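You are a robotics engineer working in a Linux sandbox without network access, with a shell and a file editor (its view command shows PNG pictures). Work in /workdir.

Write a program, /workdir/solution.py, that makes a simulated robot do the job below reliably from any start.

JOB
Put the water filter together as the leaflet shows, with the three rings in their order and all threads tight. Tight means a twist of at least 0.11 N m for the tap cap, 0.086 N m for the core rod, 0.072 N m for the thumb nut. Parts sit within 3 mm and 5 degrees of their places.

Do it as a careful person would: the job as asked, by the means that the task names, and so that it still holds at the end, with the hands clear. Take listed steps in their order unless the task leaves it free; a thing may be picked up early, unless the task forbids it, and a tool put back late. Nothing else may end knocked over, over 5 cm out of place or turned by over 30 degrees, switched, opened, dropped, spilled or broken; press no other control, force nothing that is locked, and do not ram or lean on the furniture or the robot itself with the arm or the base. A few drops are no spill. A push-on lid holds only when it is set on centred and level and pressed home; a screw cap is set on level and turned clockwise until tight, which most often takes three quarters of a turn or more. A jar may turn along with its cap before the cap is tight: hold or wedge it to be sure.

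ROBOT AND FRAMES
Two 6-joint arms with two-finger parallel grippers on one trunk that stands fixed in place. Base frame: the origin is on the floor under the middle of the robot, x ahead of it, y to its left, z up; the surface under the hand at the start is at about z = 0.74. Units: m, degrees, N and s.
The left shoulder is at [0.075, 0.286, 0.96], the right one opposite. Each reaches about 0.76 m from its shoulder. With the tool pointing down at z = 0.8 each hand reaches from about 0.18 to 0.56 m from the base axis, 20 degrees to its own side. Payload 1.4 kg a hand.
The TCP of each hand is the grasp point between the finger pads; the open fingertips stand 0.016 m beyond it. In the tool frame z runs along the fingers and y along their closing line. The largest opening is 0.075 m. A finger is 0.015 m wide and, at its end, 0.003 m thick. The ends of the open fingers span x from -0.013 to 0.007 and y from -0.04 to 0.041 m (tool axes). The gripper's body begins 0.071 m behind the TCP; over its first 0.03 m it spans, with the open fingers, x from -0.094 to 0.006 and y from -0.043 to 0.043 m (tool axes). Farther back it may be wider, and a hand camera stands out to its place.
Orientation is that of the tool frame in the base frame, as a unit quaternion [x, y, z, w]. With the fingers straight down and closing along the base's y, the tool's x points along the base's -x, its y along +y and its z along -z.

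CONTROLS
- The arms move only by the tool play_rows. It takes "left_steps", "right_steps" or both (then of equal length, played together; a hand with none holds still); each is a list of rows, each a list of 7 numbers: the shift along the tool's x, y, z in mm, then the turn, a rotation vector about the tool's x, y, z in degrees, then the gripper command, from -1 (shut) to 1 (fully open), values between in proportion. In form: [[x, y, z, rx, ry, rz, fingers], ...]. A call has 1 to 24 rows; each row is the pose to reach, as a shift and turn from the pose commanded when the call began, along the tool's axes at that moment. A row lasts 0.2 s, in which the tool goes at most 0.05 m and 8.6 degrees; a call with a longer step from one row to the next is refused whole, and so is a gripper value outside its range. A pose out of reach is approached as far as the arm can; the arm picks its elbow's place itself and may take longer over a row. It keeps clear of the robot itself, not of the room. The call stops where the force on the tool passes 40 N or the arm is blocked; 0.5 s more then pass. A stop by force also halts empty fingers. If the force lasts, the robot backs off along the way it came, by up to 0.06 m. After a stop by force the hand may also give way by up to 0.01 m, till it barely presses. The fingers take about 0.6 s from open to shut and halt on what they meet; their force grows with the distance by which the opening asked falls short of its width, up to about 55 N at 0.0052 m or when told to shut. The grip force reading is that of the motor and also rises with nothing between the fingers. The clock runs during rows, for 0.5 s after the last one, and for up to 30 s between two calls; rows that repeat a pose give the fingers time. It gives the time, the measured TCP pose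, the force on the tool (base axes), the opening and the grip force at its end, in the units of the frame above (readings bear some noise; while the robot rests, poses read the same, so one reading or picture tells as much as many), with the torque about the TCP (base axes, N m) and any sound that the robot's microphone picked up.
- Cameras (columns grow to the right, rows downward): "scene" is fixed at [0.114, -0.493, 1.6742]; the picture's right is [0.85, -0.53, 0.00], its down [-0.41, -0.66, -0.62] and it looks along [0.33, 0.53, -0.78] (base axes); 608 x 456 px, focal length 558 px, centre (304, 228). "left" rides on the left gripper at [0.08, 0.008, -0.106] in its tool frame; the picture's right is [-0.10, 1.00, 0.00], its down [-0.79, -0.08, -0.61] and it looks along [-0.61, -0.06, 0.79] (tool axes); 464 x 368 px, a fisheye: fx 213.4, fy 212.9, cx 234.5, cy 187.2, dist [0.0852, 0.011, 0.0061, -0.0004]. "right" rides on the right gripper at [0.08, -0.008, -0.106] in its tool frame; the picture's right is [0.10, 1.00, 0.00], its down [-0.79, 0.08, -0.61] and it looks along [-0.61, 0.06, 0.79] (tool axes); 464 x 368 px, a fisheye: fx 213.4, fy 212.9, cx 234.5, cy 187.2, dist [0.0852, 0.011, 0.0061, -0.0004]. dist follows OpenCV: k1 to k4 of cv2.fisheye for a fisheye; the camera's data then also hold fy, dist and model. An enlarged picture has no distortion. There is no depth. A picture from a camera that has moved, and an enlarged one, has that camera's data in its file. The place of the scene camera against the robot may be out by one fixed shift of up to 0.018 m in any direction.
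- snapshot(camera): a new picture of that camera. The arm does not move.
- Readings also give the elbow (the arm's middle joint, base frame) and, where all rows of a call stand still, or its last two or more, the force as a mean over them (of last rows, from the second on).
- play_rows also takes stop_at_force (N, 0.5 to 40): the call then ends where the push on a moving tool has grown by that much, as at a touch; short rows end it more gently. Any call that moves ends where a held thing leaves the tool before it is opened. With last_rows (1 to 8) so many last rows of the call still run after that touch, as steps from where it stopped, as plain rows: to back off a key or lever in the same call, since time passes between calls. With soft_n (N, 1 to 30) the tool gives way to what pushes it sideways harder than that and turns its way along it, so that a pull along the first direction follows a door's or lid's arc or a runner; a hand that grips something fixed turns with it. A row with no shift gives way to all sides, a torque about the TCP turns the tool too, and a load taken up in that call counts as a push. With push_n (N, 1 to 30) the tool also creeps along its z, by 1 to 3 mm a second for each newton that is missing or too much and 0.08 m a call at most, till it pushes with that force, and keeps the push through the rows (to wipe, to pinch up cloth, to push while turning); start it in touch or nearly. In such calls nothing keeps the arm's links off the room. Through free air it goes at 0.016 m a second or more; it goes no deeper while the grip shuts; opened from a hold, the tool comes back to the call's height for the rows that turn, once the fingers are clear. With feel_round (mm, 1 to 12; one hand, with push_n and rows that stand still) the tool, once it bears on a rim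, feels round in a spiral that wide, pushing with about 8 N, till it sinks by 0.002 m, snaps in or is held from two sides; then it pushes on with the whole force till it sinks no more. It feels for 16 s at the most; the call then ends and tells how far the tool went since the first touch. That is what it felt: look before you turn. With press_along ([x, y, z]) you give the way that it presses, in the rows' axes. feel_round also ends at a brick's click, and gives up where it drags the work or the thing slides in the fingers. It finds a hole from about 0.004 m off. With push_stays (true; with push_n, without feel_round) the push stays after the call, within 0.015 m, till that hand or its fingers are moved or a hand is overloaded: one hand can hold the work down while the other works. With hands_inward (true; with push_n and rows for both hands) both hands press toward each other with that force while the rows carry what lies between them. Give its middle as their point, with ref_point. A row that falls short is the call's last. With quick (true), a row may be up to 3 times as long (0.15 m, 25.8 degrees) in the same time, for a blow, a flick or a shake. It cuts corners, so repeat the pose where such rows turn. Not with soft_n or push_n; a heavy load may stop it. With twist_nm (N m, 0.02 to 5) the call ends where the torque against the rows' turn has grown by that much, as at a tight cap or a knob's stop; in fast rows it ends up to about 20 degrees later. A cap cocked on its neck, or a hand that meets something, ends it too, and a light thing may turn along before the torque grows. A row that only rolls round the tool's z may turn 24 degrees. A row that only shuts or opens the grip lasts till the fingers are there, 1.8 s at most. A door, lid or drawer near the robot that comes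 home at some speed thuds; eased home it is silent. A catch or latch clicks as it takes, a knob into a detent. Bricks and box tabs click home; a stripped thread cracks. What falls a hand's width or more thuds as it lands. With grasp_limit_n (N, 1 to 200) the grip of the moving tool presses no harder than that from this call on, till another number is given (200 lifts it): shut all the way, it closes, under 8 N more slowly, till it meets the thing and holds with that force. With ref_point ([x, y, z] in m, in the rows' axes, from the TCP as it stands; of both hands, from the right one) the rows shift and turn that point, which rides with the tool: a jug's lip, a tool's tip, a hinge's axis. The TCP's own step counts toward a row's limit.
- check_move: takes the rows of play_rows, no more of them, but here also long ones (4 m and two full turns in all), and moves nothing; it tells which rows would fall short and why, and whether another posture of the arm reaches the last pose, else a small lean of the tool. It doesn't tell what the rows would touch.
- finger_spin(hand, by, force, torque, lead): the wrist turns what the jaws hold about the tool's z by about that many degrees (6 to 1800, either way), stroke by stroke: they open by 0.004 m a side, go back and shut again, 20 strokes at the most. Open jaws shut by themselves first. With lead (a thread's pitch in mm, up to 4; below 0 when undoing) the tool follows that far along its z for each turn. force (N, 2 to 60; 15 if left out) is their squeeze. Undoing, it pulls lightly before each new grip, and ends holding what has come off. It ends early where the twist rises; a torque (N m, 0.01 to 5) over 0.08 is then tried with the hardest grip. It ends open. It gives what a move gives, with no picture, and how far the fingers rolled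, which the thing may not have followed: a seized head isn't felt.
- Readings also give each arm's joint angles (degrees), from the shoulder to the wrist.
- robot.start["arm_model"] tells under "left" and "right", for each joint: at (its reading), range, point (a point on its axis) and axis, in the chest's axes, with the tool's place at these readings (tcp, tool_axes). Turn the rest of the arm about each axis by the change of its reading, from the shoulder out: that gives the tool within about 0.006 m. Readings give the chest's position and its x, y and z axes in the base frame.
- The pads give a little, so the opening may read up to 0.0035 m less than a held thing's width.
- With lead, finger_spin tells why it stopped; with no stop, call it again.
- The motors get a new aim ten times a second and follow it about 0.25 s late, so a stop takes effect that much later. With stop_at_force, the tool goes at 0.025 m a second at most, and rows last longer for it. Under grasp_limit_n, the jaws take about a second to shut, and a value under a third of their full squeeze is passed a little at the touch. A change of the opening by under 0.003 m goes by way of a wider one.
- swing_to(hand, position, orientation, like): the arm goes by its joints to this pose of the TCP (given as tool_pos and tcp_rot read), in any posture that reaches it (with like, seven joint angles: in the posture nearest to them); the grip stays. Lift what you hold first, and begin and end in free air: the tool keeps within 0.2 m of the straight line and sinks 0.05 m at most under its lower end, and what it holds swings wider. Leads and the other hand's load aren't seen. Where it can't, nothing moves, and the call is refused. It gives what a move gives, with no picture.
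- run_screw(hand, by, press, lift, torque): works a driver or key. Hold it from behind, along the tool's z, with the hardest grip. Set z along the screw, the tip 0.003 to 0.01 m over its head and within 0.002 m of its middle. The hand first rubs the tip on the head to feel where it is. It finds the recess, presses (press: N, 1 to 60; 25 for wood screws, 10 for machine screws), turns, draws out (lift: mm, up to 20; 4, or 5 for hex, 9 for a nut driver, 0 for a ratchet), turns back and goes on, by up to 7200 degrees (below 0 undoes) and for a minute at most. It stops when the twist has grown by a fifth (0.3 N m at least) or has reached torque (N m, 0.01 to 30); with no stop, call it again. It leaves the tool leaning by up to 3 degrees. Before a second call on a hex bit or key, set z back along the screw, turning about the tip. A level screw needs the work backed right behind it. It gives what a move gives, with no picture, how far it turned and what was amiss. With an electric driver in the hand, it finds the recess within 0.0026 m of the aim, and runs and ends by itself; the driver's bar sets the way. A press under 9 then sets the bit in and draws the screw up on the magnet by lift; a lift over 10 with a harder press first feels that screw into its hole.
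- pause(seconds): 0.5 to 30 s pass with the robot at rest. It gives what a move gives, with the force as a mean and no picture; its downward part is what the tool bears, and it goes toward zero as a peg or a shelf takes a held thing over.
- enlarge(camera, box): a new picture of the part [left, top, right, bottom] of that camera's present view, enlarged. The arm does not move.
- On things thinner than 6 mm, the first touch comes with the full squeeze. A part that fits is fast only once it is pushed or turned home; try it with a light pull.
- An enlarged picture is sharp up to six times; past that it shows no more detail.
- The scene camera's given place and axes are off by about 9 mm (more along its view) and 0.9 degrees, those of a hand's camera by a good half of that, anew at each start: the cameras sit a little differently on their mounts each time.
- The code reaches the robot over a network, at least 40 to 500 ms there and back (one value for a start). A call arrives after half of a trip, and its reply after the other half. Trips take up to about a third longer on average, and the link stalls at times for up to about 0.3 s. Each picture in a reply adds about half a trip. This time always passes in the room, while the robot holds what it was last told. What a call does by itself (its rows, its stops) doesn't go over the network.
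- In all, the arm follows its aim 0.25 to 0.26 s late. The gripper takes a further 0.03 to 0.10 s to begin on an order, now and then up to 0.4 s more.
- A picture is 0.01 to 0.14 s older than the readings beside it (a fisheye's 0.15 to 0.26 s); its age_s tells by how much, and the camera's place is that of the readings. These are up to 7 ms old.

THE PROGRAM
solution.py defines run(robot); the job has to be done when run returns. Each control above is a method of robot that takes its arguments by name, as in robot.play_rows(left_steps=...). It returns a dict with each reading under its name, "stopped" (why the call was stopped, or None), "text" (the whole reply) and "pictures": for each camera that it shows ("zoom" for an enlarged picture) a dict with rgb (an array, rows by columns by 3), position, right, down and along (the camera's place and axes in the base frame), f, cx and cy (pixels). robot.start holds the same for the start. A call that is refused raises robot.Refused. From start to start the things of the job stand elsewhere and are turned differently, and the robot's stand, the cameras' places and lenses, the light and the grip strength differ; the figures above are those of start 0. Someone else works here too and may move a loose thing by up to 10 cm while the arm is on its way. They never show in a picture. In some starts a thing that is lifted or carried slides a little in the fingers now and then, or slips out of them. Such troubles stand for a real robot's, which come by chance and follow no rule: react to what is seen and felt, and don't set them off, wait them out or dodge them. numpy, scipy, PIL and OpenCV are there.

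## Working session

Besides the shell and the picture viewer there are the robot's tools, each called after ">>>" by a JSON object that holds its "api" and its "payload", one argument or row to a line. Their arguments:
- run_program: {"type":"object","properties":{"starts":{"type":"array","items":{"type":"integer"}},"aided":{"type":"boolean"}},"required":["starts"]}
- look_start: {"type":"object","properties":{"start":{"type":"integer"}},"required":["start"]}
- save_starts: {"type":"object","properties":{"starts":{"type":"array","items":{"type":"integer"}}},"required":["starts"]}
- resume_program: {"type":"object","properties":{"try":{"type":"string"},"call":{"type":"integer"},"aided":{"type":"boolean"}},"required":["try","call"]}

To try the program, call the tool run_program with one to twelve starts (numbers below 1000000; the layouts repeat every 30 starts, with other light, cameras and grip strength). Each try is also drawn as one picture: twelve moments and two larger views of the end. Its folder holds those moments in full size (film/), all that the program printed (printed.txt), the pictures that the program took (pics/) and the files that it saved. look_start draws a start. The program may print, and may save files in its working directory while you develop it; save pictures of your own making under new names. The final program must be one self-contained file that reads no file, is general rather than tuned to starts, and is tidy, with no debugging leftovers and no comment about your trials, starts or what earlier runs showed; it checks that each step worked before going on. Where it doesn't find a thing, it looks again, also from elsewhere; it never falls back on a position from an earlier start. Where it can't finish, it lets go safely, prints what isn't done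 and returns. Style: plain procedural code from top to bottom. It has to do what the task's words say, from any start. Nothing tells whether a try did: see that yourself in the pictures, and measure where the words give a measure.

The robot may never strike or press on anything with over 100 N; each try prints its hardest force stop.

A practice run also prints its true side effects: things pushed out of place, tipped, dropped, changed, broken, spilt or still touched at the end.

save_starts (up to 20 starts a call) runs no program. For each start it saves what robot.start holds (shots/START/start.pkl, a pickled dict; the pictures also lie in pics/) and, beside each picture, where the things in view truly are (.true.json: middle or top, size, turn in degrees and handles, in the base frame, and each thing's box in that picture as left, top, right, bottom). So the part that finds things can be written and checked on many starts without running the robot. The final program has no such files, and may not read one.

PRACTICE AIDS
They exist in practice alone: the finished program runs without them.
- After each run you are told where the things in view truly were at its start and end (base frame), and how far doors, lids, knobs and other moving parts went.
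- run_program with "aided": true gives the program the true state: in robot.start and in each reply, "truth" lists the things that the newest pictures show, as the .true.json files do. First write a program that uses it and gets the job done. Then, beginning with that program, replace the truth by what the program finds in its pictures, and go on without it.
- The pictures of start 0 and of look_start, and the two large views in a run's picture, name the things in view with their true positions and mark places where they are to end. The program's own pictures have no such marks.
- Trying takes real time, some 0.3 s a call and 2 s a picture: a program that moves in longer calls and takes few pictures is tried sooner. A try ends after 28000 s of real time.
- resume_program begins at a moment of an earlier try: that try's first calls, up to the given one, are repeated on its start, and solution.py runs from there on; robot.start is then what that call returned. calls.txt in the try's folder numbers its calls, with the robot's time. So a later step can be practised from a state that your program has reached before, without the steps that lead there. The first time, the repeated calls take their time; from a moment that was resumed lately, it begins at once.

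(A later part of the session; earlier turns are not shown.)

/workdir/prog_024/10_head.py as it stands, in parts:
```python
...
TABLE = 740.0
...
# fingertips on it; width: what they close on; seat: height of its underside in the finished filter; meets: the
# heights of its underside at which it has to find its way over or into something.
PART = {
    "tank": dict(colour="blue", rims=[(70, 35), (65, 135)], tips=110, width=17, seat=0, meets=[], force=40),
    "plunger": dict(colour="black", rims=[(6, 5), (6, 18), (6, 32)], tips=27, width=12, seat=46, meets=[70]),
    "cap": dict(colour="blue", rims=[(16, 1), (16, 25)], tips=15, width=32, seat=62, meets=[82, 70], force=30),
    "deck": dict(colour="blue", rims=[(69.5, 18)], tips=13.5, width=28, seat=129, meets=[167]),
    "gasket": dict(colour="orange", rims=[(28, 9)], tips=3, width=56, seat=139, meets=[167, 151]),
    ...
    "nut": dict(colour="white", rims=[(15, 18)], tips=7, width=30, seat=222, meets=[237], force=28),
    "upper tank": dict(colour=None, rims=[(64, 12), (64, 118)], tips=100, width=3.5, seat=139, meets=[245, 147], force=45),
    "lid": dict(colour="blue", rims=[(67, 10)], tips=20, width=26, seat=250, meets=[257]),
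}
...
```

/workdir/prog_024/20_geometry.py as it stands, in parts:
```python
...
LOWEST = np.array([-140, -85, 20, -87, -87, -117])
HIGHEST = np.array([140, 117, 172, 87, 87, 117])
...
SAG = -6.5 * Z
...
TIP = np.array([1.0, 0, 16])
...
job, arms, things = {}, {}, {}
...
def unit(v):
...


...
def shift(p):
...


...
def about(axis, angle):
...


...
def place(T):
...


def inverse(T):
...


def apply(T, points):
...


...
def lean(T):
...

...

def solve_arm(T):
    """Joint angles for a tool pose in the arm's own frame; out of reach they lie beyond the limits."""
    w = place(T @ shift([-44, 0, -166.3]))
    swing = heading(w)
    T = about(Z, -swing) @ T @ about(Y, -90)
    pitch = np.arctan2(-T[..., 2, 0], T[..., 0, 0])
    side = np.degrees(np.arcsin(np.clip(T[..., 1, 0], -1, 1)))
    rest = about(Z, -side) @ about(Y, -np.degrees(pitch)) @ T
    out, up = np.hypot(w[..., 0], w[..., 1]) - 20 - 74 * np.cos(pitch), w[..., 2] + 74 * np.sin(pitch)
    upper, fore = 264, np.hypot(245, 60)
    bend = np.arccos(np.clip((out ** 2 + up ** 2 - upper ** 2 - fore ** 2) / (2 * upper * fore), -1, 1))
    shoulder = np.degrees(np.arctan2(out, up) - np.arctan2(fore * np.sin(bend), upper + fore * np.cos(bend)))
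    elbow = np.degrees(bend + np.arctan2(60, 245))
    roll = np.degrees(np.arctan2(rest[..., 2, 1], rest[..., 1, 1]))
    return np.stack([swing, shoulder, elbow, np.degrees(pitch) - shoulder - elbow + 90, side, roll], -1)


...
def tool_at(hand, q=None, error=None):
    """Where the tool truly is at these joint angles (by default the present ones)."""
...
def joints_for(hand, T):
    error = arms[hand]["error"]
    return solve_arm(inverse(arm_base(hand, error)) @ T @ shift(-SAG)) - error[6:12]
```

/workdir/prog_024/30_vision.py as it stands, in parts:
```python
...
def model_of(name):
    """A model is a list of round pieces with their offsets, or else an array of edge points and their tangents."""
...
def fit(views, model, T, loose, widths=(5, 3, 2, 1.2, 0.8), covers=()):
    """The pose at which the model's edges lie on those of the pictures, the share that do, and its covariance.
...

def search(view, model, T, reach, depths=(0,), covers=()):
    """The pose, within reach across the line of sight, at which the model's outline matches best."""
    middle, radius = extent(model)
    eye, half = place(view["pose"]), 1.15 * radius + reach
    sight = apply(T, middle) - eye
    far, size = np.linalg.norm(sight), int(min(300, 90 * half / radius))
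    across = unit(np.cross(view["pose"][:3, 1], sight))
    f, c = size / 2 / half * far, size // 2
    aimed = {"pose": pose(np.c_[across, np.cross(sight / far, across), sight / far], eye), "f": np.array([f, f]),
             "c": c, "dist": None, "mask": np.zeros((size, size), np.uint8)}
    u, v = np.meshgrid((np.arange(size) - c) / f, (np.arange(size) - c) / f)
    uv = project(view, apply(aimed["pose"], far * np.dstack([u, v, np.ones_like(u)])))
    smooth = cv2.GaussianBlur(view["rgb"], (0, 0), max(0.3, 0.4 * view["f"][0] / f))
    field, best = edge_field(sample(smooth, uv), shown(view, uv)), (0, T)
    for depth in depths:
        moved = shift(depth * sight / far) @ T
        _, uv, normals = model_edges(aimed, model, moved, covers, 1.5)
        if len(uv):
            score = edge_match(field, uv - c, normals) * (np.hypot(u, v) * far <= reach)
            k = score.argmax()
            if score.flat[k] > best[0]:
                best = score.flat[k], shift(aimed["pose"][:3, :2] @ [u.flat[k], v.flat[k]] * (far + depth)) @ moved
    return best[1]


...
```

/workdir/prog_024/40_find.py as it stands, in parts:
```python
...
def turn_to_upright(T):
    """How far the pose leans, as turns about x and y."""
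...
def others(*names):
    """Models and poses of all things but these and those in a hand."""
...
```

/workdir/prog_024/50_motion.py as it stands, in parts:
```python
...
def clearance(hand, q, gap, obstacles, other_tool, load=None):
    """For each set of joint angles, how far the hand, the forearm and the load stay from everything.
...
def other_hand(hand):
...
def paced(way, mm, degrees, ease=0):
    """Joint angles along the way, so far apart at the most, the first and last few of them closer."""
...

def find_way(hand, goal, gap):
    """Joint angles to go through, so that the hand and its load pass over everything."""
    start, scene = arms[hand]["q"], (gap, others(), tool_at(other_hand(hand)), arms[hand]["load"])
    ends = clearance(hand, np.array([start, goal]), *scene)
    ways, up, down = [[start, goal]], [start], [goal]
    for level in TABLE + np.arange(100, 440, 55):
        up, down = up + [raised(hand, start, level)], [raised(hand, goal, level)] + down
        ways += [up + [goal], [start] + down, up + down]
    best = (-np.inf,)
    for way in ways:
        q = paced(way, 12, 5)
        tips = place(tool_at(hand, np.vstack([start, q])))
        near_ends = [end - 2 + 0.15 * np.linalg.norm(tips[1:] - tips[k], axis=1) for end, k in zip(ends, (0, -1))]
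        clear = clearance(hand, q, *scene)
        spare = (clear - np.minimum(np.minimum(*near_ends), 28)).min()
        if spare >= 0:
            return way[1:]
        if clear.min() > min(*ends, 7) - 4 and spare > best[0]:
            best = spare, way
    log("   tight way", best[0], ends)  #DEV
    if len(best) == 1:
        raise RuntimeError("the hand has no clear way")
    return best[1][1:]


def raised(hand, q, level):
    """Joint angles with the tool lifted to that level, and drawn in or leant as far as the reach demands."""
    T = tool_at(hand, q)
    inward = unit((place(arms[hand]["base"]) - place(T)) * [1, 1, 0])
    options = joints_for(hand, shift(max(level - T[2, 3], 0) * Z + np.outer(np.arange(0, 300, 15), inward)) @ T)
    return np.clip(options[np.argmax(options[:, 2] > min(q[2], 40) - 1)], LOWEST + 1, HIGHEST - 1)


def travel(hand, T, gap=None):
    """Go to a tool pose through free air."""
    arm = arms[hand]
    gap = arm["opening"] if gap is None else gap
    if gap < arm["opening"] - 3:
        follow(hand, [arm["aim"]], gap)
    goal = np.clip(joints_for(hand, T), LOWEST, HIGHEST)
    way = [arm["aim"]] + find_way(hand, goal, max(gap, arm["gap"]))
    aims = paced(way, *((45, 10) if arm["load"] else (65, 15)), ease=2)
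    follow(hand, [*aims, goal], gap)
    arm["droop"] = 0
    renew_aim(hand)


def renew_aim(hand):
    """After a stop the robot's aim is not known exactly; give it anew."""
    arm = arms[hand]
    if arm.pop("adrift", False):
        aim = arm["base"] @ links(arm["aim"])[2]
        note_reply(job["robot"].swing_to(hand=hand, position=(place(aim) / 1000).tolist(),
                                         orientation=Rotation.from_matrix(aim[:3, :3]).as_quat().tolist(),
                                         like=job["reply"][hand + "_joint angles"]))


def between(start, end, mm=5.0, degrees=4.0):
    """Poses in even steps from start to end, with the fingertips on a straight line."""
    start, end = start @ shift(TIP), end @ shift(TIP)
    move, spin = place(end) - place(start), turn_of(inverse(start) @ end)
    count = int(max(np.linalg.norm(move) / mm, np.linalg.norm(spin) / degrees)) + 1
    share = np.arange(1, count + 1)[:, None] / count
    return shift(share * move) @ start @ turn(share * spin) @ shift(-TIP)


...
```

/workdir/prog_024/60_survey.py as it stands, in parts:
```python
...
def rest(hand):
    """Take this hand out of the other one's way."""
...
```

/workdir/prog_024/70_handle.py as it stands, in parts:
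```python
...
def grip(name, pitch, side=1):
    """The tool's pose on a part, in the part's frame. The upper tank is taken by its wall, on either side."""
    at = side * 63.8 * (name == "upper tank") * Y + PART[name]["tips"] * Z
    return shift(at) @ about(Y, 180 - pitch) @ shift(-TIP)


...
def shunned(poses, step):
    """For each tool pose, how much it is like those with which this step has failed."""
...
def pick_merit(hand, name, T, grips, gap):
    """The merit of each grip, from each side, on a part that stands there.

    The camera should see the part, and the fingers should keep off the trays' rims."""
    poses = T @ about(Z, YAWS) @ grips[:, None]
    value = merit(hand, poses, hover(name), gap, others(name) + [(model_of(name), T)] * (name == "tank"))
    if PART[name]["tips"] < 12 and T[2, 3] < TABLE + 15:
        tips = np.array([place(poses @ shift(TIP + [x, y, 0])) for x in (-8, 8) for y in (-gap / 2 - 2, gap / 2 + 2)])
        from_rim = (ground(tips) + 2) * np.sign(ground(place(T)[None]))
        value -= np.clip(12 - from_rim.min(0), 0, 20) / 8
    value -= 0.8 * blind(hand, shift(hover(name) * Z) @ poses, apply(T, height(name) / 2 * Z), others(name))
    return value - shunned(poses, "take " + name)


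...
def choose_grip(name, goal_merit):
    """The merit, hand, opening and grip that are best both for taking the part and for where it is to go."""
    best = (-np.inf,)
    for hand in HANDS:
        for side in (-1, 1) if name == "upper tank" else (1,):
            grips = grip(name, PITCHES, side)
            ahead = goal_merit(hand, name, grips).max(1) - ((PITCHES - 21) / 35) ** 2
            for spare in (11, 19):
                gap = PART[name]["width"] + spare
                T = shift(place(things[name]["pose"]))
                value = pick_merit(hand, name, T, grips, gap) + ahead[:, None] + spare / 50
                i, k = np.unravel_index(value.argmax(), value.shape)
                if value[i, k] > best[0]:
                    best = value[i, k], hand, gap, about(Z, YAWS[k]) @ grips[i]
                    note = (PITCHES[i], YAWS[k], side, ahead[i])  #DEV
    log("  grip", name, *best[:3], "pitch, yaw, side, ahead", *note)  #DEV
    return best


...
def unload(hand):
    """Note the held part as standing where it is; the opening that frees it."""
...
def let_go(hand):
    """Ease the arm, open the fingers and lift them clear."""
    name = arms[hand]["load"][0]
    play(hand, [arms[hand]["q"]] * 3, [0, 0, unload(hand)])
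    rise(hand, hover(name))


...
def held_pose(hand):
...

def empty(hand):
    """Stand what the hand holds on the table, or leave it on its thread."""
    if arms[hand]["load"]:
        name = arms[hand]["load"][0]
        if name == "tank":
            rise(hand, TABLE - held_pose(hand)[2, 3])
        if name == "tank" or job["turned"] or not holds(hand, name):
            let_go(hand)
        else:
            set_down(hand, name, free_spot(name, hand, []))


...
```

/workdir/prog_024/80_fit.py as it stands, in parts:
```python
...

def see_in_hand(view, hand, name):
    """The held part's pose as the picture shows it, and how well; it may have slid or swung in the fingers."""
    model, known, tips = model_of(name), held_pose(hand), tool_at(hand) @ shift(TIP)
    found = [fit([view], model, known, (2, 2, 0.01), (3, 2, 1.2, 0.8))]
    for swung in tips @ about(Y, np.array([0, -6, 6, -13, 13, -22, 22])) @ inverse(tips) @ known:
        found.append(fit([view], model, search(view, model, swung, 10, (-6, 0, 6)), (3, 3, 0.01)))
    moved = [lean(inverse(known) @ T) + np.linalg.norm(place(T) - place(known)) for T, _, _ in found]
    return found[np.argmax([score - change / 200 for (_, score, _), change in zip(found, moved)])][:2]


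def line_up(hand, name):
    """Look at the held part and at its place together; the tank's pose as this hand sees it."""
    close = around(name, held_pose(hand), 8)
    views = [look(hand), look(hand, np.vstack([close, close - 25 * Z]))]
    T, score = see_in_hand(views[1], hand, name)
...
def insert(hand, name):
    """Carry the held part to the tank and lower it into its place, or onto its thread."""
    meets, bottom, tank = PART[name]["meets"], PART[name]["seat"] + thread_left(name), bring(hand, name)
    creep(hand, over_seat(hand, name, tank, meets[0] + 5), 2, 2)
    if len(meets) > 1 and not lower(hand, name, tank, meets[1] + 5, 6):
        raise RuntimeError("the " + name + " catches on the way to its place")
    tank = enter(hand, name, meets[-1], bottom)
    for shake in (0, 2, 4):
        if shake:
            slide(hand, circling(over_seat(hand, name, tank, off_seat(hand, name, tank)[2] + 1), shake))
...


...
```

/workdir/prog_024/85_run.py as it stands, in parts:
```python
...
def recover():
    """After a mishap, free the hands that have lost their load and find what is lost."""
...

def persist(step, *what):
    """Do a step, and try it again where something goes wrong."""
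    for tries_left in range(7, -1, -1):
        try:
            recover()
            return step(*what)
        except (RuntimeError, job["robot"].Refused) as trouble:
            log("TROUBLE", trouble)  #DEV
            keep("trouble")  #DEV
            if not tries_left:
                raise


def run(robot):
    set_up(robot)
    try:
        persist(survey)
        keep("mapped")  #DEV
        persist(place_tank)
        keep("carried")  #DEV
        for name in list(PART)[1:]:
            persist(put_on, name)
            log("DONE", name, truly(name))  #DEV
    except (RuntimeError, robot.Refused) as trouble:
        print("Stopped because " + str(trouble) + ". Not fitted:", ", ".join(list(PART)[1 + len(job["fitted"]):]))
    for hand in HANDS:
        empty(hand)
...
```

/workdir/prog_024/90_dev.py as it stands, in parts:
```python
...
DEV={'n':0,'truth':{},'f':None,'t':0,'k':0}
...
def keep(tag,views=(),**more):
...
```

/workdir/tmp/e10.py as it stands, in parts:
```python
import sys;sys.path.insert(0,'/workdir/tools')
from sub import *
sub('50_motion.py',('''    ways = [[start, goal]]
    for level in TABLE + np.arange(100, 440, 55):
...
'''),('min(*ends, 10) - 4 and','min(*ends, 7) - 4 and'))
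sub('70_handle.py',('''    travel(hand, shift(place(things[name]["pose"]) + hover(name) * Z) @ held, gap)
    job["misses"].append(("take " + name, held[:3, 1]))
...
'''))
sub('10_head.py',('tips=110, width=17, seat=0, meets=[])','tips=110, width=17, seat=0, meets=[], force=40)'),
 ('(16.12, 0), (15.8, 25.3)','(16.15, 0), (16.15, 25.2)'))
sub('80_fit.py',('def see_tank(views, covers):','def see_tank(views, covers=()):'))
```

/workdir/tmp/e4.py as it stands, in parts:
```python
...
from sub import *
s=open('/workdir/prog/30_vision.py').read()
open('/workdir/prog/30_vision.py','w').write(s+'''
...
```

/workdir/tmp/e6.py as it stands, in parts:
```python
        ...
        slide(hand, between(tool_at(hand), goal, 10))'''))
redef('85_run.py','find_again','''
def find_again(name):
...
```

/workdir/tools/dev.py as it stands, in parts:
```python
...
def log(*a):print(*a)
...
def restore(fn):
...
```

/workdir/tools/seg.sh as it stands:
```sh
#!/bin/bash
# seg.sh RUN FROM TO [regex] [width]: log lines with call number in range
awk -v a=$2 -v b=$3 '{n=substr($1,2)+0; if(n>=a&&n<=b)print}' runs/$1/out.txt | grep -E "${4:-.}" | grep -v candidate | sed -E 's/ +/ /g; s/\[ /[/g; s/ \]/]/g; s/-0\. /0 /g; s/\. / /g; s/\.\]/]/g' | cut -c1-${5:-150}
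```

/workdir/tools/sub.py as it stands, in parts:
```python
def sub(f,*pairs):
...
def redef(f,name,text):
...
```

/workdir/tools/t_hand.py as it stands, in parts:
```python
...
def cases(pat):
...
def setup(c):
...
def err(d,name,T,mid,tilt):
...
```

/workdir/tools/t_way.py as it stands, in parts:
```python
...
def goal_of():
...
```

```bash
cd /workdir && sed -n 1,32p prog/20_geometry.py; cat tools/t_way.py; cat tools/t_plan.py | head -40; grep -h "grip upper" runs/02[34]_*/out.txt | awk '{print $6,$7,$(NF-3),$(NF-2),$(NF-1),$NF}' | tr '\n' ';'
```

```text
# Joint limits, the lag that friction leaves in each joint, and the play between each motor and its link.
LOWEST = np.array([-140, -85, 20, -87, -87, -117])
HIGHEST = np.array([140, 117, 172, 87, 87, 117])
LAG = np.array([0.28, 0.55, 0.5, 0.35, 0.33, 0.3])
PLAY = np.array([0.15, 0.05, 0.04, 0.05, 0.08, 0.07])
# Stiffness of the joints, from N m a radian to N mm a square degree.
STIFFNESS = np.array([80, 80, 80, 40, 10, 10]) * 1000 * np.radians(1) ** 2
# The soft wrist gives under the hand's weight, much as if the tool were set back by this.
SAG = -6.5 * Z
# The upper front edge (x, z) of the platform that the arms stand on, and the radius and top of an arm's post.
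PLATFORM = np.array([162, 855])
POST = np.array([76, 45])

# The middle of the fingers' ends, and a finger's outline from its front root round the tip to its back (tool frame).
TIP = np.array([1.0, 0, 16])
FINGER = np.array([[13, 22, -60], [9, 6.3, -16.7], [6.9, 1.7, 13.6], [4.7, 0, 16], [-8.5, 0, 14.8], [-45, 0.9, -33]])
WIDE_OPEN = 75.0

# The stretch of table within the arms' reach, as its two corners.
FIELD = np.array([[150, -720], [800, 720]])

# The sides from which a part may be taken, and how far the fingers may lean outward.
YAWS = np.arange(-180, 180, 10)
PITCHES = np.array([-15, -5, 5, 13, 21, 28, 35, 41, 46])
TANK_WEIGHT = 5.5

# What is known while the job runs.
job, arms, things = {}, {}, {}


# ---------------------------------------------------------------- geometry
from dev import *
import dev
dev.log=lambda *a:0
def goal_of():
    for hand in HANDS:
        if arms[hand]['load']:
            name=arms[hand]['load'][0];tank = things["tank"]["pose"];held = upright_hold(hand, tank);value = fit_merit(hand, name, held[None])[0]
            above = shift(apply(tank, seat_of(name) * [1, 1, 0] + (PART[name]["meets"][0] + 16) * Z)) @ about(Z, YAWS) @ held
            return hand,above[value.argmax()],arms[hand]['gap']
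    name=list(PART)[1+len(job['fitted'])];v,hand,gap,held=choose_grip(name,fit_merit)
    return hand,shift(place(things[name]["pose"]) + hover(name) * Z) @ held,gap
if __name__=='__main__':
  np.set_printoptions(precision=0)
  for r in (32,42,45):
    restore(f'runs/022_start{r}/k*_trouble.pkl');hand,T,gap=goal_of();goal=joints_for(hand,T);start=arms[hand]['q'];print(r,hand,start,goal,place(tool_at(hand)),place(T))
    for lv in (0,155,265,375):
        way=[start,raised(hand,start,TABLE+lv),raised(hand,goal,TABLE+lv),goal] if lv else [start,goal];q=paced(way,12,5)
        c=clearance(hand,q,gap,others(),tool_at(other_hand(hand)),arms[hand]['load']);b=clearance(hand,q,gap,[],tool_at(other_hand(hand)),arms[hand]['load']);print('  ',lv,c.min().round(),b.min().round(),c.argmin(),len(c),place(tool_at(hand,q[c.argmin()])))
# planner check on the true layouts, without motion
from dev import *
import dev
restore('runs/009_start12/k*mapped.pkl')
def layout(s):
    TT={}
    for f in glob.glob(f'shots/{s}/pics/*.true.json'):
        for t in json.load(open(f))['things']:TT[t['name']]=t
    things.clear();job['fitted']=[];job['misses']=[]
    for n,t in TT.items():
        if n in NM:things[NM[n]]=dict(pose=true_pose(t),state='loose',mark=None)
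    g=table_grid(4);bare=np.ones(g.shape[:2],np.uint8)
    TT.setdefault('grey tray',dict(centre=[.48,-.156,0],size=[.25,.3]))
    for n in('green tray','grey tray'):
        c=np.array(TT[n]['centre'])*1000;z=np.array(TT[n]['size'])*500
        bare[(abs(g[...,0]-c[0])<z[1]+2)&(abs(g[...,1]-c[1])<z[0]+2)]=0
    k=place(things['tank']['pose']);bare[(g[...,0]>k[0]+170)&(abs(g[...,1]-k[1])<210)]=0;bare[g[...,0]<185]=0;bare[abs(g[...,1])>620]=0
    job["ground"] = 4 * (cv2.distanceTransform(bare, cv2.DIST_L2, 5) - cv2.distanceTransform(1 - bare, cv2.DIST_L2, 5))
if __name__=='__main__':
  for s in map(int,sys.argv[1:]):
    layout(s);L=[];dev.log=lambda *a:L.append(a);t=time.time()
    site=choose_site();bl=list(dict.fromkeys(in_the_way(site)+hemmed_in(site)));print(s,place(site)[:2],round(time.time()-t,1),end=' ')
    def parked(n,ko):
        P={h:free_spot(n,h,ko) for h in HANDS};v,h,*_=choose_grip(n,lambda h,_,g:pick_merit(h,n,P[h],g,PART[n]['width']+14));things[n]['pose']=P[h];print('PARK',n,h[0],round(v,1),place(P[h])[:2],end=' ')
    for n in bl:parked(n,tank_way(site))
    def stop(*a):raise StopIteration
    dev.take=stop
    try:carry_tank(site)
    except StopIteration:print('tank',round(L[-1][1],1),L[-1][2][0],*L[-1][4:],end='; ')
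    except RuntimeError as e:print(e)
    things['tank']['pose']=site
    for n in list(PART)[1:]:
        v,h,gap,g=choose_grip(n,fit_merit)
        if v<2.5:parked(n,[]);v,h,gap,g=choose_grip(n,fit_merit)
        if v<3.5:print(n,h[0],round(v,1),*L[-1][-4:-2],end='; ')
        if n in THREAD:
            e=swing_room(h,n,g[None])[:,0];e=e[:,(e.min(0)+e.sum(0)).argmax()];print(n,h[0],round(pitch_of(g)),'stroke',e.sum(),end='; ')
        job['fitted'].append(n);del things[n]
    print()
4.22 left 35 10 1 1.84;4.22 left 35 10 -1 1.84;4.08 left 35 20 1 1.7;4.21 left 35 10 1 1.83;4.05 left 41 10 1 1.67;3.87 left 46 -20 -1 1.49;4.22 left 35 10 1 1.84;4.1 left 35 20 1 1.72;4.22 left 35 20 1 1.84;4.05 left 41 -10 -1 1.67;4.22 left 35 0 -1 1.84;4.22 left 35 10 -1 1.84;4.16 left 35 10 1 1.78;4.14 left 35 -10 -1 1.76;4.22 left 35 20 1 1.84;3.88 left 41 10 1 1.5;3.87 left 46 20 -1 1.49;4.05 left 41 -10 -1 1.67;4.22 left 35 30 1 1.84;4.17 left 35 20 1 1.79;4.11 left 35 20 1 1.73;4.05 left 41 -10 -1 1.67;4.22 left 35 10 1 1.84;4.22 left 35 0 -1 1.84;
```

```bash
cd /workdir && cat > tmp/e.py <<'E'
import sys;sys.path.insert(0,'/workdir/tools')
from sub import *
sub('20_geometry.py',('-85, 20, -87','-85, 30, -87'),
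('''def solve_arm(T):
    """Joint angles for a tool pose in the arm's own frame; out of reach they lie beyond the limits."""''',
'''def solve_arm(T, straightest=0):
    """Joint angles for a tool pose in the arm's own frame; out of reach the elbow is at its straightest angle."""'''),
('''    shoulder = np.degrees(np.arctan2(out''','''    bend = np.maximum(bend, np.radians(straightest) - np.arctan2(60, 245))
    shoulder = np.degrees(np.arctan2(out'''),
('''@ T @ shift(-SAG)) - error''','''@ T @ shift(-SAG), LOWEST[2] + error[8]) - error'''))
redef('50_motion.py','find_way','''
def raised(hand, q, level):
    """Joint angles with the tool lifted to that level, and drawn in or leant as far as the reach demands."""
    T = tool_at(hand, q)
    inward = unit((place(arms[hand]["base"]) - place(T)) * [1, 1, 0])
    options = joints_for(hand, shift(max(level - T[2, 3], 0) * Z + np.outer(np.arange(0, 300, 15), inward)) @ T)
    return np.clip(options[np.argmax(options[:, 2] > np.clip(q[2], 33, 40) - 1)], LOWEST + 1, HIGHEST - 1)


def detours(hand, q, scene):
    """Joint angles above and beside these, to which the arm has a free way; those with the most room first."""
    moves = np.array([[swing, -lift, bend, (lift - bend) / 2, 0, 0]
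                      for lift in (15, 30, 45) for swing in (0, -14, 14, -28, 28) for bend in (0, 20)])
    ways = np.clip(q + np.linspace(0, moves, 16), LOWEST, HIGHEST)
    clear = clearance(hand, ways, *scene)
    return ways[-1, np.argsort(-4 * clear[1:].min(0) - clear[-1], kind="stable")]


def ways_between(hand, start, goal, scene):
    """Ways as lists of joint angles: the straight one, then ever higher ones, then detours."""
    yield [start, goal]
    up, down = [start], [goal]
    for level in TABLE + np.arange(100, 440, 55):
        up, down = up + [raised(hand, start, level)], [raised(hand, goal, level)] + down
        yield from (up + [goal], [start] + down, up + down)
    outs = [up] + [[start, q, raised(hand, q, level)] for q in detours(hand, start, scene)[:3]]
    ins = [down] + [[raised(hand, q, level), q, goal] for q in detours(hand, goal, scene)[:3]]
    yield from (first + last for first in outs for last in ins)


def find_way(hand, goal, gap):
    """Joint angles to go through, so that the hand and its load pass over everything."""
    start, scene = arms[hand]["q"], (gap, others(), tool_at(other_hand(hand)), arms[hand]["load"])
    ends, best = clearance(hand, np.array([start, goal]), *scene), (-np.inf,)
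    for way in ways_between(hand, start, goal, scene):
        q = paced(way, 12, 5)
        tips = place(tool_at(hand, np.vstack([start, q])))
        near_ends = [end - 2 + 0.15 * np.linalg.norm(tips[1:] - tips[k], axis=1) for end, k in zip(ends, (0, -1))]
        clear = clearance(hand, q, *scene)
        spare = (clear - np.minimum(np.minimum(*near_ends), 28)).min()
        if spare >= 0:
            return way[1:]
        if clear.min() > min(*ends, 7) - 4 and spare > best[0]:
            best = spare, way
    log("   tight way", best[0], ends)  #DEV
    if len(best) == 1:
        raise RuntimeError("the hand has no clear way")
    return best[1][1:]
''')
s=open('/workdir/prog/50_motion.py').read();a=s.rindex('def raised(');b=s.index('def travel(');open('/workdir/prog/50_motion.py','w').write(s[:a]+s[b:])
sub('70_handle.py',('''[0, 0, unload(hand)])''','''[0, 0, unload(hand)], quick=True)'''),
('''    return value - shunned(poses, "take " + name)''','''    reach = np.linalg.norm((place(T) - place(arms[hand]["base"]))[:2])
    return value - shunned(poses, "take " + name) - max(reach - 450, 0) / 1000'''))
redef('80_fit.py','see_in_hand','''
def see_in_hand(view, hand, name):
    """The held part's pose as the picture shows it, and how well; it may have slid or swung in the fingers."""
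    model, known, tips = model_of(name), held_pose(hand), tool_at(hand) @ shift(TIP)
    swings = tips @ about(Y, np.array([0, -6, 6, -13, 13, -22, 22])) @ inverse(tips)
    found = [fit([view], model, known, (2, 2, 0.01), (3, 2, 1.2, 0.8))]
    for slid in (0, -12, 12, -24):
        for swung in swings @ known @ shift(slid * Z):
            found.append(fit([view], model, search(view, model, swung, 10, (-6, 0, 6)), (3, 3, 0.01)))
        if max(score for _, score, _ in found) > 0.5:
            break
    moved = [lean(inverse(known) @ T) + np.linalg.norm(place(T) - place(known)) for T, _, _ in found]
    return found[np.argmax([score - change / 200 for (_, score, _), change in zip(found, moved)])][:2]
''')
sub('80_fit.py',('meets[1] + 5, 6)','meets[1] + 7, 6)'))
E
python tmp/e.py; cat > tools/t_way2.py <<'E'
from dev import *
import dev
from t_way import goal_of
L=[];dev.log=lambda *a:L.append(a)
for f in ['024_start107/k0723','024_start109/k0054','023_start79/k0052','022_start32/k*','022_start42/k*','022_start45/k*']:
    restore(f'runs/{f}_trouble.pkl');job['misses']=[];hand,T,gap=goal_of();L.clear();t=time.time()
    try:w=find_way(hand,joints_for(hand,T),gap)
    except RuntimeError:w=[]
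    print(f,hand,len(w),L,round(time.time()-t,1))
for k in(815,818,825):
    d=restore(f'runs/024_start90/k0{k}_unseen*.pkl');T,s=see_in_hand(d['views'][1],'left','upper tank');print(place(T)-place(held_pose('left')),turn_to_upright(T),s,d['truth']['upper tank']['tilt'],T[2,3],d['truth']['upper tank']['foot_top_z'])
E
python tools/t_way2.py
```

```text
024_start107/k0723 right 10 [] 0.6
024_start109/k0054 left 10 [] 0.2
023_start79/k0052 left 10 [] 0.2
022_start32/k* left 10 [] 0.3
022_start42/k* left 5 [('   tight way', np.float64(-6.104397131095828), array([ 9.73, 16.66]))] 0.7
022_start45/k* left 5 [('   tight way', np.float64(-3.7713137699310906), array([30.41, 10.33]))] 0.3
[  4.24   7.71 -22.95] [ 3.67 -2.6 ] 0.6110283180634676 4 976.4341204928527 [0.97, 1.101]
[  3.06   9.01 -23.11] [ 5.   -1.71] 0.6335176193077707 5 969.9478896627342 [0.962, 1.096]
[ -0.07  10.86 -23.7 ] [ 5.89 -0.16] 0.6436712878493855 6 971.416166072705 [0.963, 1.098]
```

```bash
cd /workdir && cat > tools/slides.py <<'E'
import glob,re,sys,numpy as np
for r in sorted(sum([glob.glob('runs/'+a) for a in sys.argv[1:]],[])):
    o=[]
    for l in open(r+'/out.txt'):
        m=re.search(r'line up ([a-z ]+) in hand \[(.*?)\] \[(.*?)\]',l)
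        if m:
            v=np.array(m[2].split(),float);t=np.hypot(*np.array(m[3].split(),float))
            if abs(v[2])>4 or t>6 or np.hypot(*v[:2])>9:o.append(f'{m[1]} xy{np.hypot(*v[:2]):.0f} z{v[2]:.0f} t{t:.0f}')
        m=re.search(r'have lost the (.*)',l)
        if m:o.append('LOST '+m[1])
    if o:print(r[5:],'; '.join(o[:7]))
E
python tools/slides.py '02[1-4]_*'; bash tools/seg.sh 024_start106 570 640 'TROUBLE|above|lower|grip nut|sight' 130 | cut -c1-110 | head -24;  bash tools/seg.sh 024_start96 510 535 'TROUBLE|grip|creep|shut' 130 | cut -c1-130;  bash tools/seg.sh 024_start90 480 505 'TROUBLE|grip|creep|shut' 130 | cut -c1-130
```

```text
021_start0 LOST cap
021_start16 upper tank xy3 z-8 t2
021_start19 black ring xy0 z-6 t2; LOST sleeve
021_start4 plunger xy2 z-8 t3; plunger xy1 z9 t3
021_start5 plunger xy4 z-7 t9; plunger xy4 z7 t15
021_start6 plunger xy3 z-9 t8; LOST gasket
022_start30 nut xy8 z-2 t21
022_start36 plunger xy5 z-4 t14; plunger xy7 z3 t7
022_start37 LOST yellow ring
022_start47 cap xy3 z-1 t10; sleeve xy1 z-6 t0
023_start68 black ring xy1 z-5 t1; LOST lid
023_start75 LOST yellow ring
023_start79 deck xy0 z-4 t2
024_start106 nut xy9 z2 t3
024_start90 LOST gasket; LOST yellow ring; upper tank xy7 z-11 t5; upper tank xy8 z-10 t4; upper tank xy8 z-13 t5; upper tank xy9 z-12 t5; upper tank xy9 z-13 t5
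024_start94 deck xy1 z-5 t1
024_start96 black ring xy0 z-11 t2
[573 771] above (0, 0) [0.3 0.5 241.5] T [-2.8 5.8 238] rel 312 tilt 4 tank [371 14] -12/0 skid 0.24 0.28
[574 773] lower 230 [0.5 0 238.5] T [-1.6 5 236] rel 312 tilt 4 tank [371 14] -12/0
[581 777] above 2 [0.2 0.2 239.9] T [-1.4 4 237] rel 312 tilt 4 tank [371 14] -12/0 skid 0.24 0.28
[582 779] lower 230 [-0.2 0.2 237.5] T [-0.6 5.2 236] rel 312 tilt 4 tank [371 14] -12/0
[590 784] above 3 [-0.7 -1.1 239.2] T [-2.1 2.8 236] rel 312 tilt 3 tank [371 14] -12/0 skid 0.25 0.28
[591 785] lower 230 [-1.7 2.5 238.1] T [-4.9 6.3 236] rel 312 tilt 3 tank [371 14] -12/0
[600 791] above 4 [1.3 -1.5 240.4] T [-1.2 3 237] rel 312 tilt 4 tank [371 14] -12/0 skid 0.24 0.28
[601 793] lower 230 [-1.8 1.1 237.7] T [-2.3 3.8 236] rel 312 tilt 4 tank [371 14] -12/0
[608 797] above 5 [0 1.8 241] T [-0.6 5.2 238] rel 312 tilt 4 tank [371 14] -12/0 skid 0.24 0.28
[609 799] lower 230 [-0.1 0.3 237.6] T [-0.6 5.2 235] rel 312 tilt 4 tank [371 14] -12/0
[619 806] above 6 [0 -2.1 240.1] T [4 -2 240] rel 312 tilt 5 tank [371 14] -12/0 skid 0.25 0.27
[620 808] lower 230 [0.7 0 235.6] T [3.2 -3.2 236] rel 312 tilt 5 tank [371 14] -12/0
[628 812] above 7 [3 -0.4 239.7] T [2.2 1.7 238] rel 312 tilt 2 tank [371 14] -12/0 skid 0.28 0.25
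[629 814] lower 230 [-2.4 2.4 236.9] T [-1.4 4 237] rel 312 tilt 1 tank [371 14] -12/0
[631 816] TROUBLE the nut does not go into its place
[513 715] creep [0.6 0.7 23.3] [-1.4 -1.3 -0.3]
[516 718] creep [-1.4 -1.3 11.9] [-2.3 -0.6 6.9] [-2.5 -0.1 6.1] [-2.7 0.7 6]
[517 719] TROUBLE the fingers do not get down beside the plate
[517 719] grip plate 3.05 left 67 pitch, yaw, side, ahead 21 -50 1 2.0
[521 726] creep [1.9 0.8 26] [-0.8 0.3 -0.2]
[524 729] creep [-0.8 0.3 11.9] [-0.9 0 7] [-1.6 -0.8 6.2] [-1.3 -0.8 6.2]
[525 730] TROUBLE the fingers do not get down beside the plate
[525 730] grip plate 2.5 left 75 pitch, yaw, side, ahead -15 20 1 0.46
[525 730] grip plate 3.48 left 75 pitch, yaw, side, ahead 5 20 1 1.57
[528 735] creep [-6.2 -0.7 23.4] [-2.1 -0.4 -0.5]
[529 736] creep [-2.1 -0.4 11.6] [-0.6 -0.4 0.6]
[530 738] shut plate 53.8 25.0 T [-337.6 -150.3 4] rel 199 tilt 0 tank [371 -31] -12/0
[533 743] creep [-1.5 -2 13.5] [-0.5 -1.1 0.1]
[484 567] creep [8.9 2.2 19] [3.6 -1.9 1.9] [1.4 -2.1 0.8]
[487 570] creep [1.4 -2.1 20.9] [3.5 -5.9 7.7] [3.5 -6 5.5] [2.8 -4.8 4.8]
[488 571] TROUBLE the fingers do not get down beside the red ring
[488 571] grip red ring 3.32 left 63 pitch, yaw, side, ahead 21 -160 1 2.0
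[494 576] creep [3.1 -2.2 15.2] [1.8 -3.9 5.7] [1.2 -4.5 2.3] [2 -3.2 1.5]
[497 579] creep [2 -3.2 21.6] [3.8 -6.7 8.3] [2.1 -5.4 4] [2.4 -5.9 4.5]
[498 580] TROUBLE the fingers do not get down beside the red ring
[498 580] grip red ring 3.3 right 55 pitch, yaw, side, ahead 21 130 1 2.0
[503 588] creep [2.6 -0.7 18.9] [-1.3 -0.9 -0.3]
[504 589] creep [-1.3 -0.9 19.8] [-0.9 -0.4 0.4]
[505 591] shut red ring 42.8 20.1 T [195.7 -68.7 4] rel 19 tilt 0 tank [384 10] -15/0
```

```bash
cd /workdir && bash tools/seg.sh 024_start106 560 645 'line up|seen|shut' 130 | cut -c1-100 | sed -n '1,7p;18,24p'; ls runs/024_start106/*line_nut* | sed 's/.*k0//;s/_.*//' | tr '\n' ' '; F=($(ls runs/024_start106/*line_nut* | sed 's/runs.//;s/.pkl//')); python tools/show.py 4 330 ${F[0]}:1 ${F[1]}:1 ${F[1]}:1n ${F[9]}:1
```

```text
[561 760] line up nut in hand [0.4 -0.1 -0.3] [-0.3 -1.7] 0.31
[561 760] seen [1.5 1.2 242.2] T [-2 7 239] rel 312 tilt 3 tank [371 14] -12/0
[572 769] line up nut in hand [1.6 1.3 -0.6] [1 0.2] 0.34
[572 769] seen [-2.7 1.4 242.2] T [-4.9 6.3 239] rel 312 tilt 4 tank [371 14] -12/0
[580 774] line up nut in hand [1.5 1.3 -0.7] [0.6 -0.3] 0.35
[580 774] seen [-1.3 1.4 238.9] T [-1.6 5 236] rel 312 tilt 4 tank [371 14] -12/0
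[588 780] line up nut in hand [0 0.1 0.1] [0.5 0.8] 0.36
[636 818] seen [-2.2 1.1 253.9] T [-1.7 0.9 252] rel 312 tilt 2 tank [371 14] -12/0
[641 821] line up nut in hand [0 -0.1 0] [0.1 0.5] 0.56
[641 821] seen [0.7 -0.4 239.4] T [0.4 0.3 238] rel 312 tilt 3 tank [371 14] -12/0
557 561 572 580 588 597 607 615 626 636 641 649 656 662 
```

View /workdir/tmp/m.png

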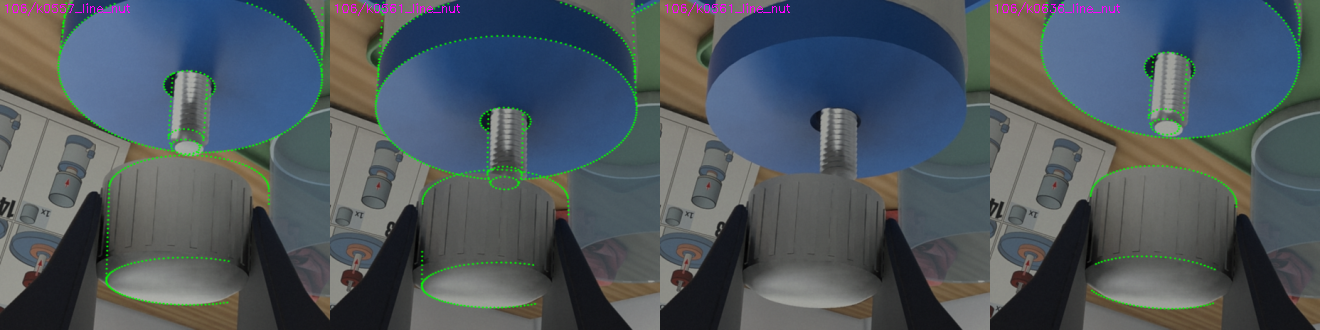

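```bash
cd /workdir && cat > tmp/e.py <<'E'
import sys;sys.path.insert(0,'/workdir/tools')
from sub import *
sub('30_vision.py',('''def search(view, model, T, reach, depths=(0,), covers=()):
    """The pose, within reach across the line of sight, at which the model's outline matches best."""''',
'''def search(view, model, T, reach, depths=(0,), covers=(), sideways=np.inf):
    """The pose, within reach across the line of sight, at which the model's outline matches best."""'''),
('''(np.hypot(u, v) * far <= reach)''','''(np.hypot(u, v) * far <= reach) * (np.abs(u) * far <= sideways)'''))
redef('80_fit.py','see_in_hand','''
def off_centre(hand, name, T):
    """How far a part at this pose lies from midway between the fingers, along their closing line."""
    y = apply(inverse(tool_at(hand)) @ T, PART[name]["tips"] * Z)[1]
    return (y - np.sign(y) * PART[name].get("wall", 0)) * tool_at(hand)[:3, 1]


def see_in_hand(view, hand, name):
    """The held part's pose as the picture shows it, and how well; it may have slid or swung in the fingers."""
    model, known, tips = model_of(name), held_pose(hand), tool_at(hand) @ shift(TIP)
    swings = tips @ about(Y, np.array([0, -6, 6, -13, 13, -22, 22])) @ inverse(tips)
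    found = [fit([view], model, known, (2, 2, 0.01), (3, 2, 1.2, 0.8))]
    for slid in (0, -12, 12, -24):
        for T in swings @ shift(-off_centre(hand, name, known)) @ known @ shift(slid * Z):
            T = search(view, model, T, 10, (-6, 0, 6), sideways=10 if "wall" in PART[name] else 2)
            found.append(fit([view], model, T, (3, 3, 0.01)))
        if max(score for _, score, _ in found) > 0.5:
            break
    odd = [lean(inverse(known) @ T) + np.linalg.norm(place(T) - place(known))
           + 5 * np.linalg.norm(off_centre(hand, name, T)) for T, _, _ in found]
    return found[np.argmax([score for _, score, _ in found] - np.array(odd) / 200)][:2]
''')
sub('10_head.py',('meets=[245, 147], force=45)','meets=[245, 147],\n                       force=45, wall=63.8)'),
('''# heights of its underside at which it has to find its way over or into something.''','''# heights of its underside at which it has to find its way over or into something; force: of the grip, in N;
# wall: its radius, where the fingers take the part by its wall.'''))
sub('70_handle.py',('side * 63.8 * (name == "upper tank") * Y','side * PART[name].get("wall", 0) * Y'),('''(-1, 1) if name == "upper tank" else''','''(-1, 1) if "wall" in PART[name] else'''),
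('The upper tank is taken by its wall, on either side.','A wall may be taken on either side.'))
redef('85_run.py','persist','''
def persist(step, *what):
    """Do a step, and try it again where something goes wrong, every third time with a new grip."""
    for tries in range(1, 10):
        try:
            recover()
            for hand in HANDS if tries in (4, 7) else ():
                empty(hand)
            return step(*what)
        except (RuntimeError, job["robot"].Refused) as trouble:
            log("TROUBLE", trouble)  #DEV
            keep("trouble")  #DEV
            if tries == 9:
                raise


def withdraw(hand):
    """Leave this hand empty and clear of the work."""
    for _ in range(3):
        try:
            empty(hand)
            return rest(hand)
        except (RuntimeError, job["robot"].Refused) as trouble:
            reason = str(trouble)
    print("The " + hand + " hand is not at rest because " + reason + ".")
''')
sub('85_run.py',('''        empty(hand)
        rest(hand)''','''        withdraw(hand)'''))
E
python tmp/e.py; cat > tools/t_hand2.py <<'E'
from t_hand import *
def one(c):
    d,name,hand,known,mid,tilt=setup(c);arms[hand]['load']=(name,inverse(tool_at(hand))@known)
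    T,s=see_in_hand(d['views'][1],hand,name)
    return c[0],name,np.array([*err(d,name,T,mid,tilt),s,np.linalg.norm(off_centre(hand,name,T)),*err(d,name,d['T'],mid,tilt)])
if __name__=='__main__':
    R=[r for r in Pool(2).map(one,cases('runs/'+sys.argv[1])) if r[2][0]<15];A=np.array([r[2] for r in R]);print(len(A),np.abs(A).mean(0))
    print({n:np.percentile([r[2][4] for r in R if r[1]==n],95).round(1) for n in list(PART)[1:]})
    for f,n,a in R:
        if n!='upper tank' and (a[0]>3.5 or abs(a[2])>3 or a[3]<.45):print(f[5:-4],a)
E
timeout 500 python tools/t_hand2.py '02[1-4]_*'
```

```text
1380 [1.25 0.65 0.56 0.73 0.22 1.27 0.66 0.62]
{'plunger': np.float64(0.5), 'cap': np.float64(0.4), 'deck': np.float64(0.5), 'gasket': np.float64(0.4), 'rod': np.float64(0.5), 'red ring': np.float64(0.4), 'yellow ring': np.float64(0.5), 'black ring': np.float64(0.5), 'sleeve': np.float64(0.5), 'plate': np.float64(0.6), 'nut': np.float64(0.6), 'upper tank': np.float64(1.2), 'lid': np.float64(0.4)}
021_start5/k0126_line_plunger [ 1.58  1.63 -6.52  0.61  0.47  1.13 -1.31  2.8 ]
021_start5/k0672_line_nut [ 3.93 -0.4  -0.44  0.7   0.08  3.93 -0.4  -0.44]
022_start32/k0276_line_rod [ 5.28 -1.51 -1.52  0.5   0.26  2.13 -0.32 -0.12]
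023_start61/k0441_line_yellow_ring [ 3.7   2.45 -0.52  0.73  0.01  3.71  2.45 -0.52]
023_start62/k0288_line_rod [ 3.77 -0.5   0.93  0.61  0.03  3.75 -0.52  0.94]
023_start79/k0711_line_plate [4.8  1.19 0.18 0.89 0.18 4.8  1.18 0.17]
023_start79/k0738_line_nut [4.37 1.05 1.93 0.59 0.19 4.36 1.05 1.93]
023_start79/k0940_line_lid [4.53 0.28 0.3  0.7  0.09 4.54 0.28 0.29]
024_start104/k0536_line_nut [ 3.85 -0.67 -0.44  0.88  0.09  3.85 -0.68 -0.44]
024_start106/k0561_line_nut [ 3.68  2.53 -1.68  0.39  0.48  6.97  3.13 -1.2 ]
024_start106/k0572_line_nut [ 4.91  2.22 -0.74  0.35  0.45  5.48  2.19 -3.27]
024_start106/k0580_line_nut [ 6.41  3.7  -1.87  0.37  1.3   3.6   1.88 -3.82]
024_start97/k0470_line_plate [4.32 0.62 0.42 0.9  0.2  4.33 0.59 0.41]
```

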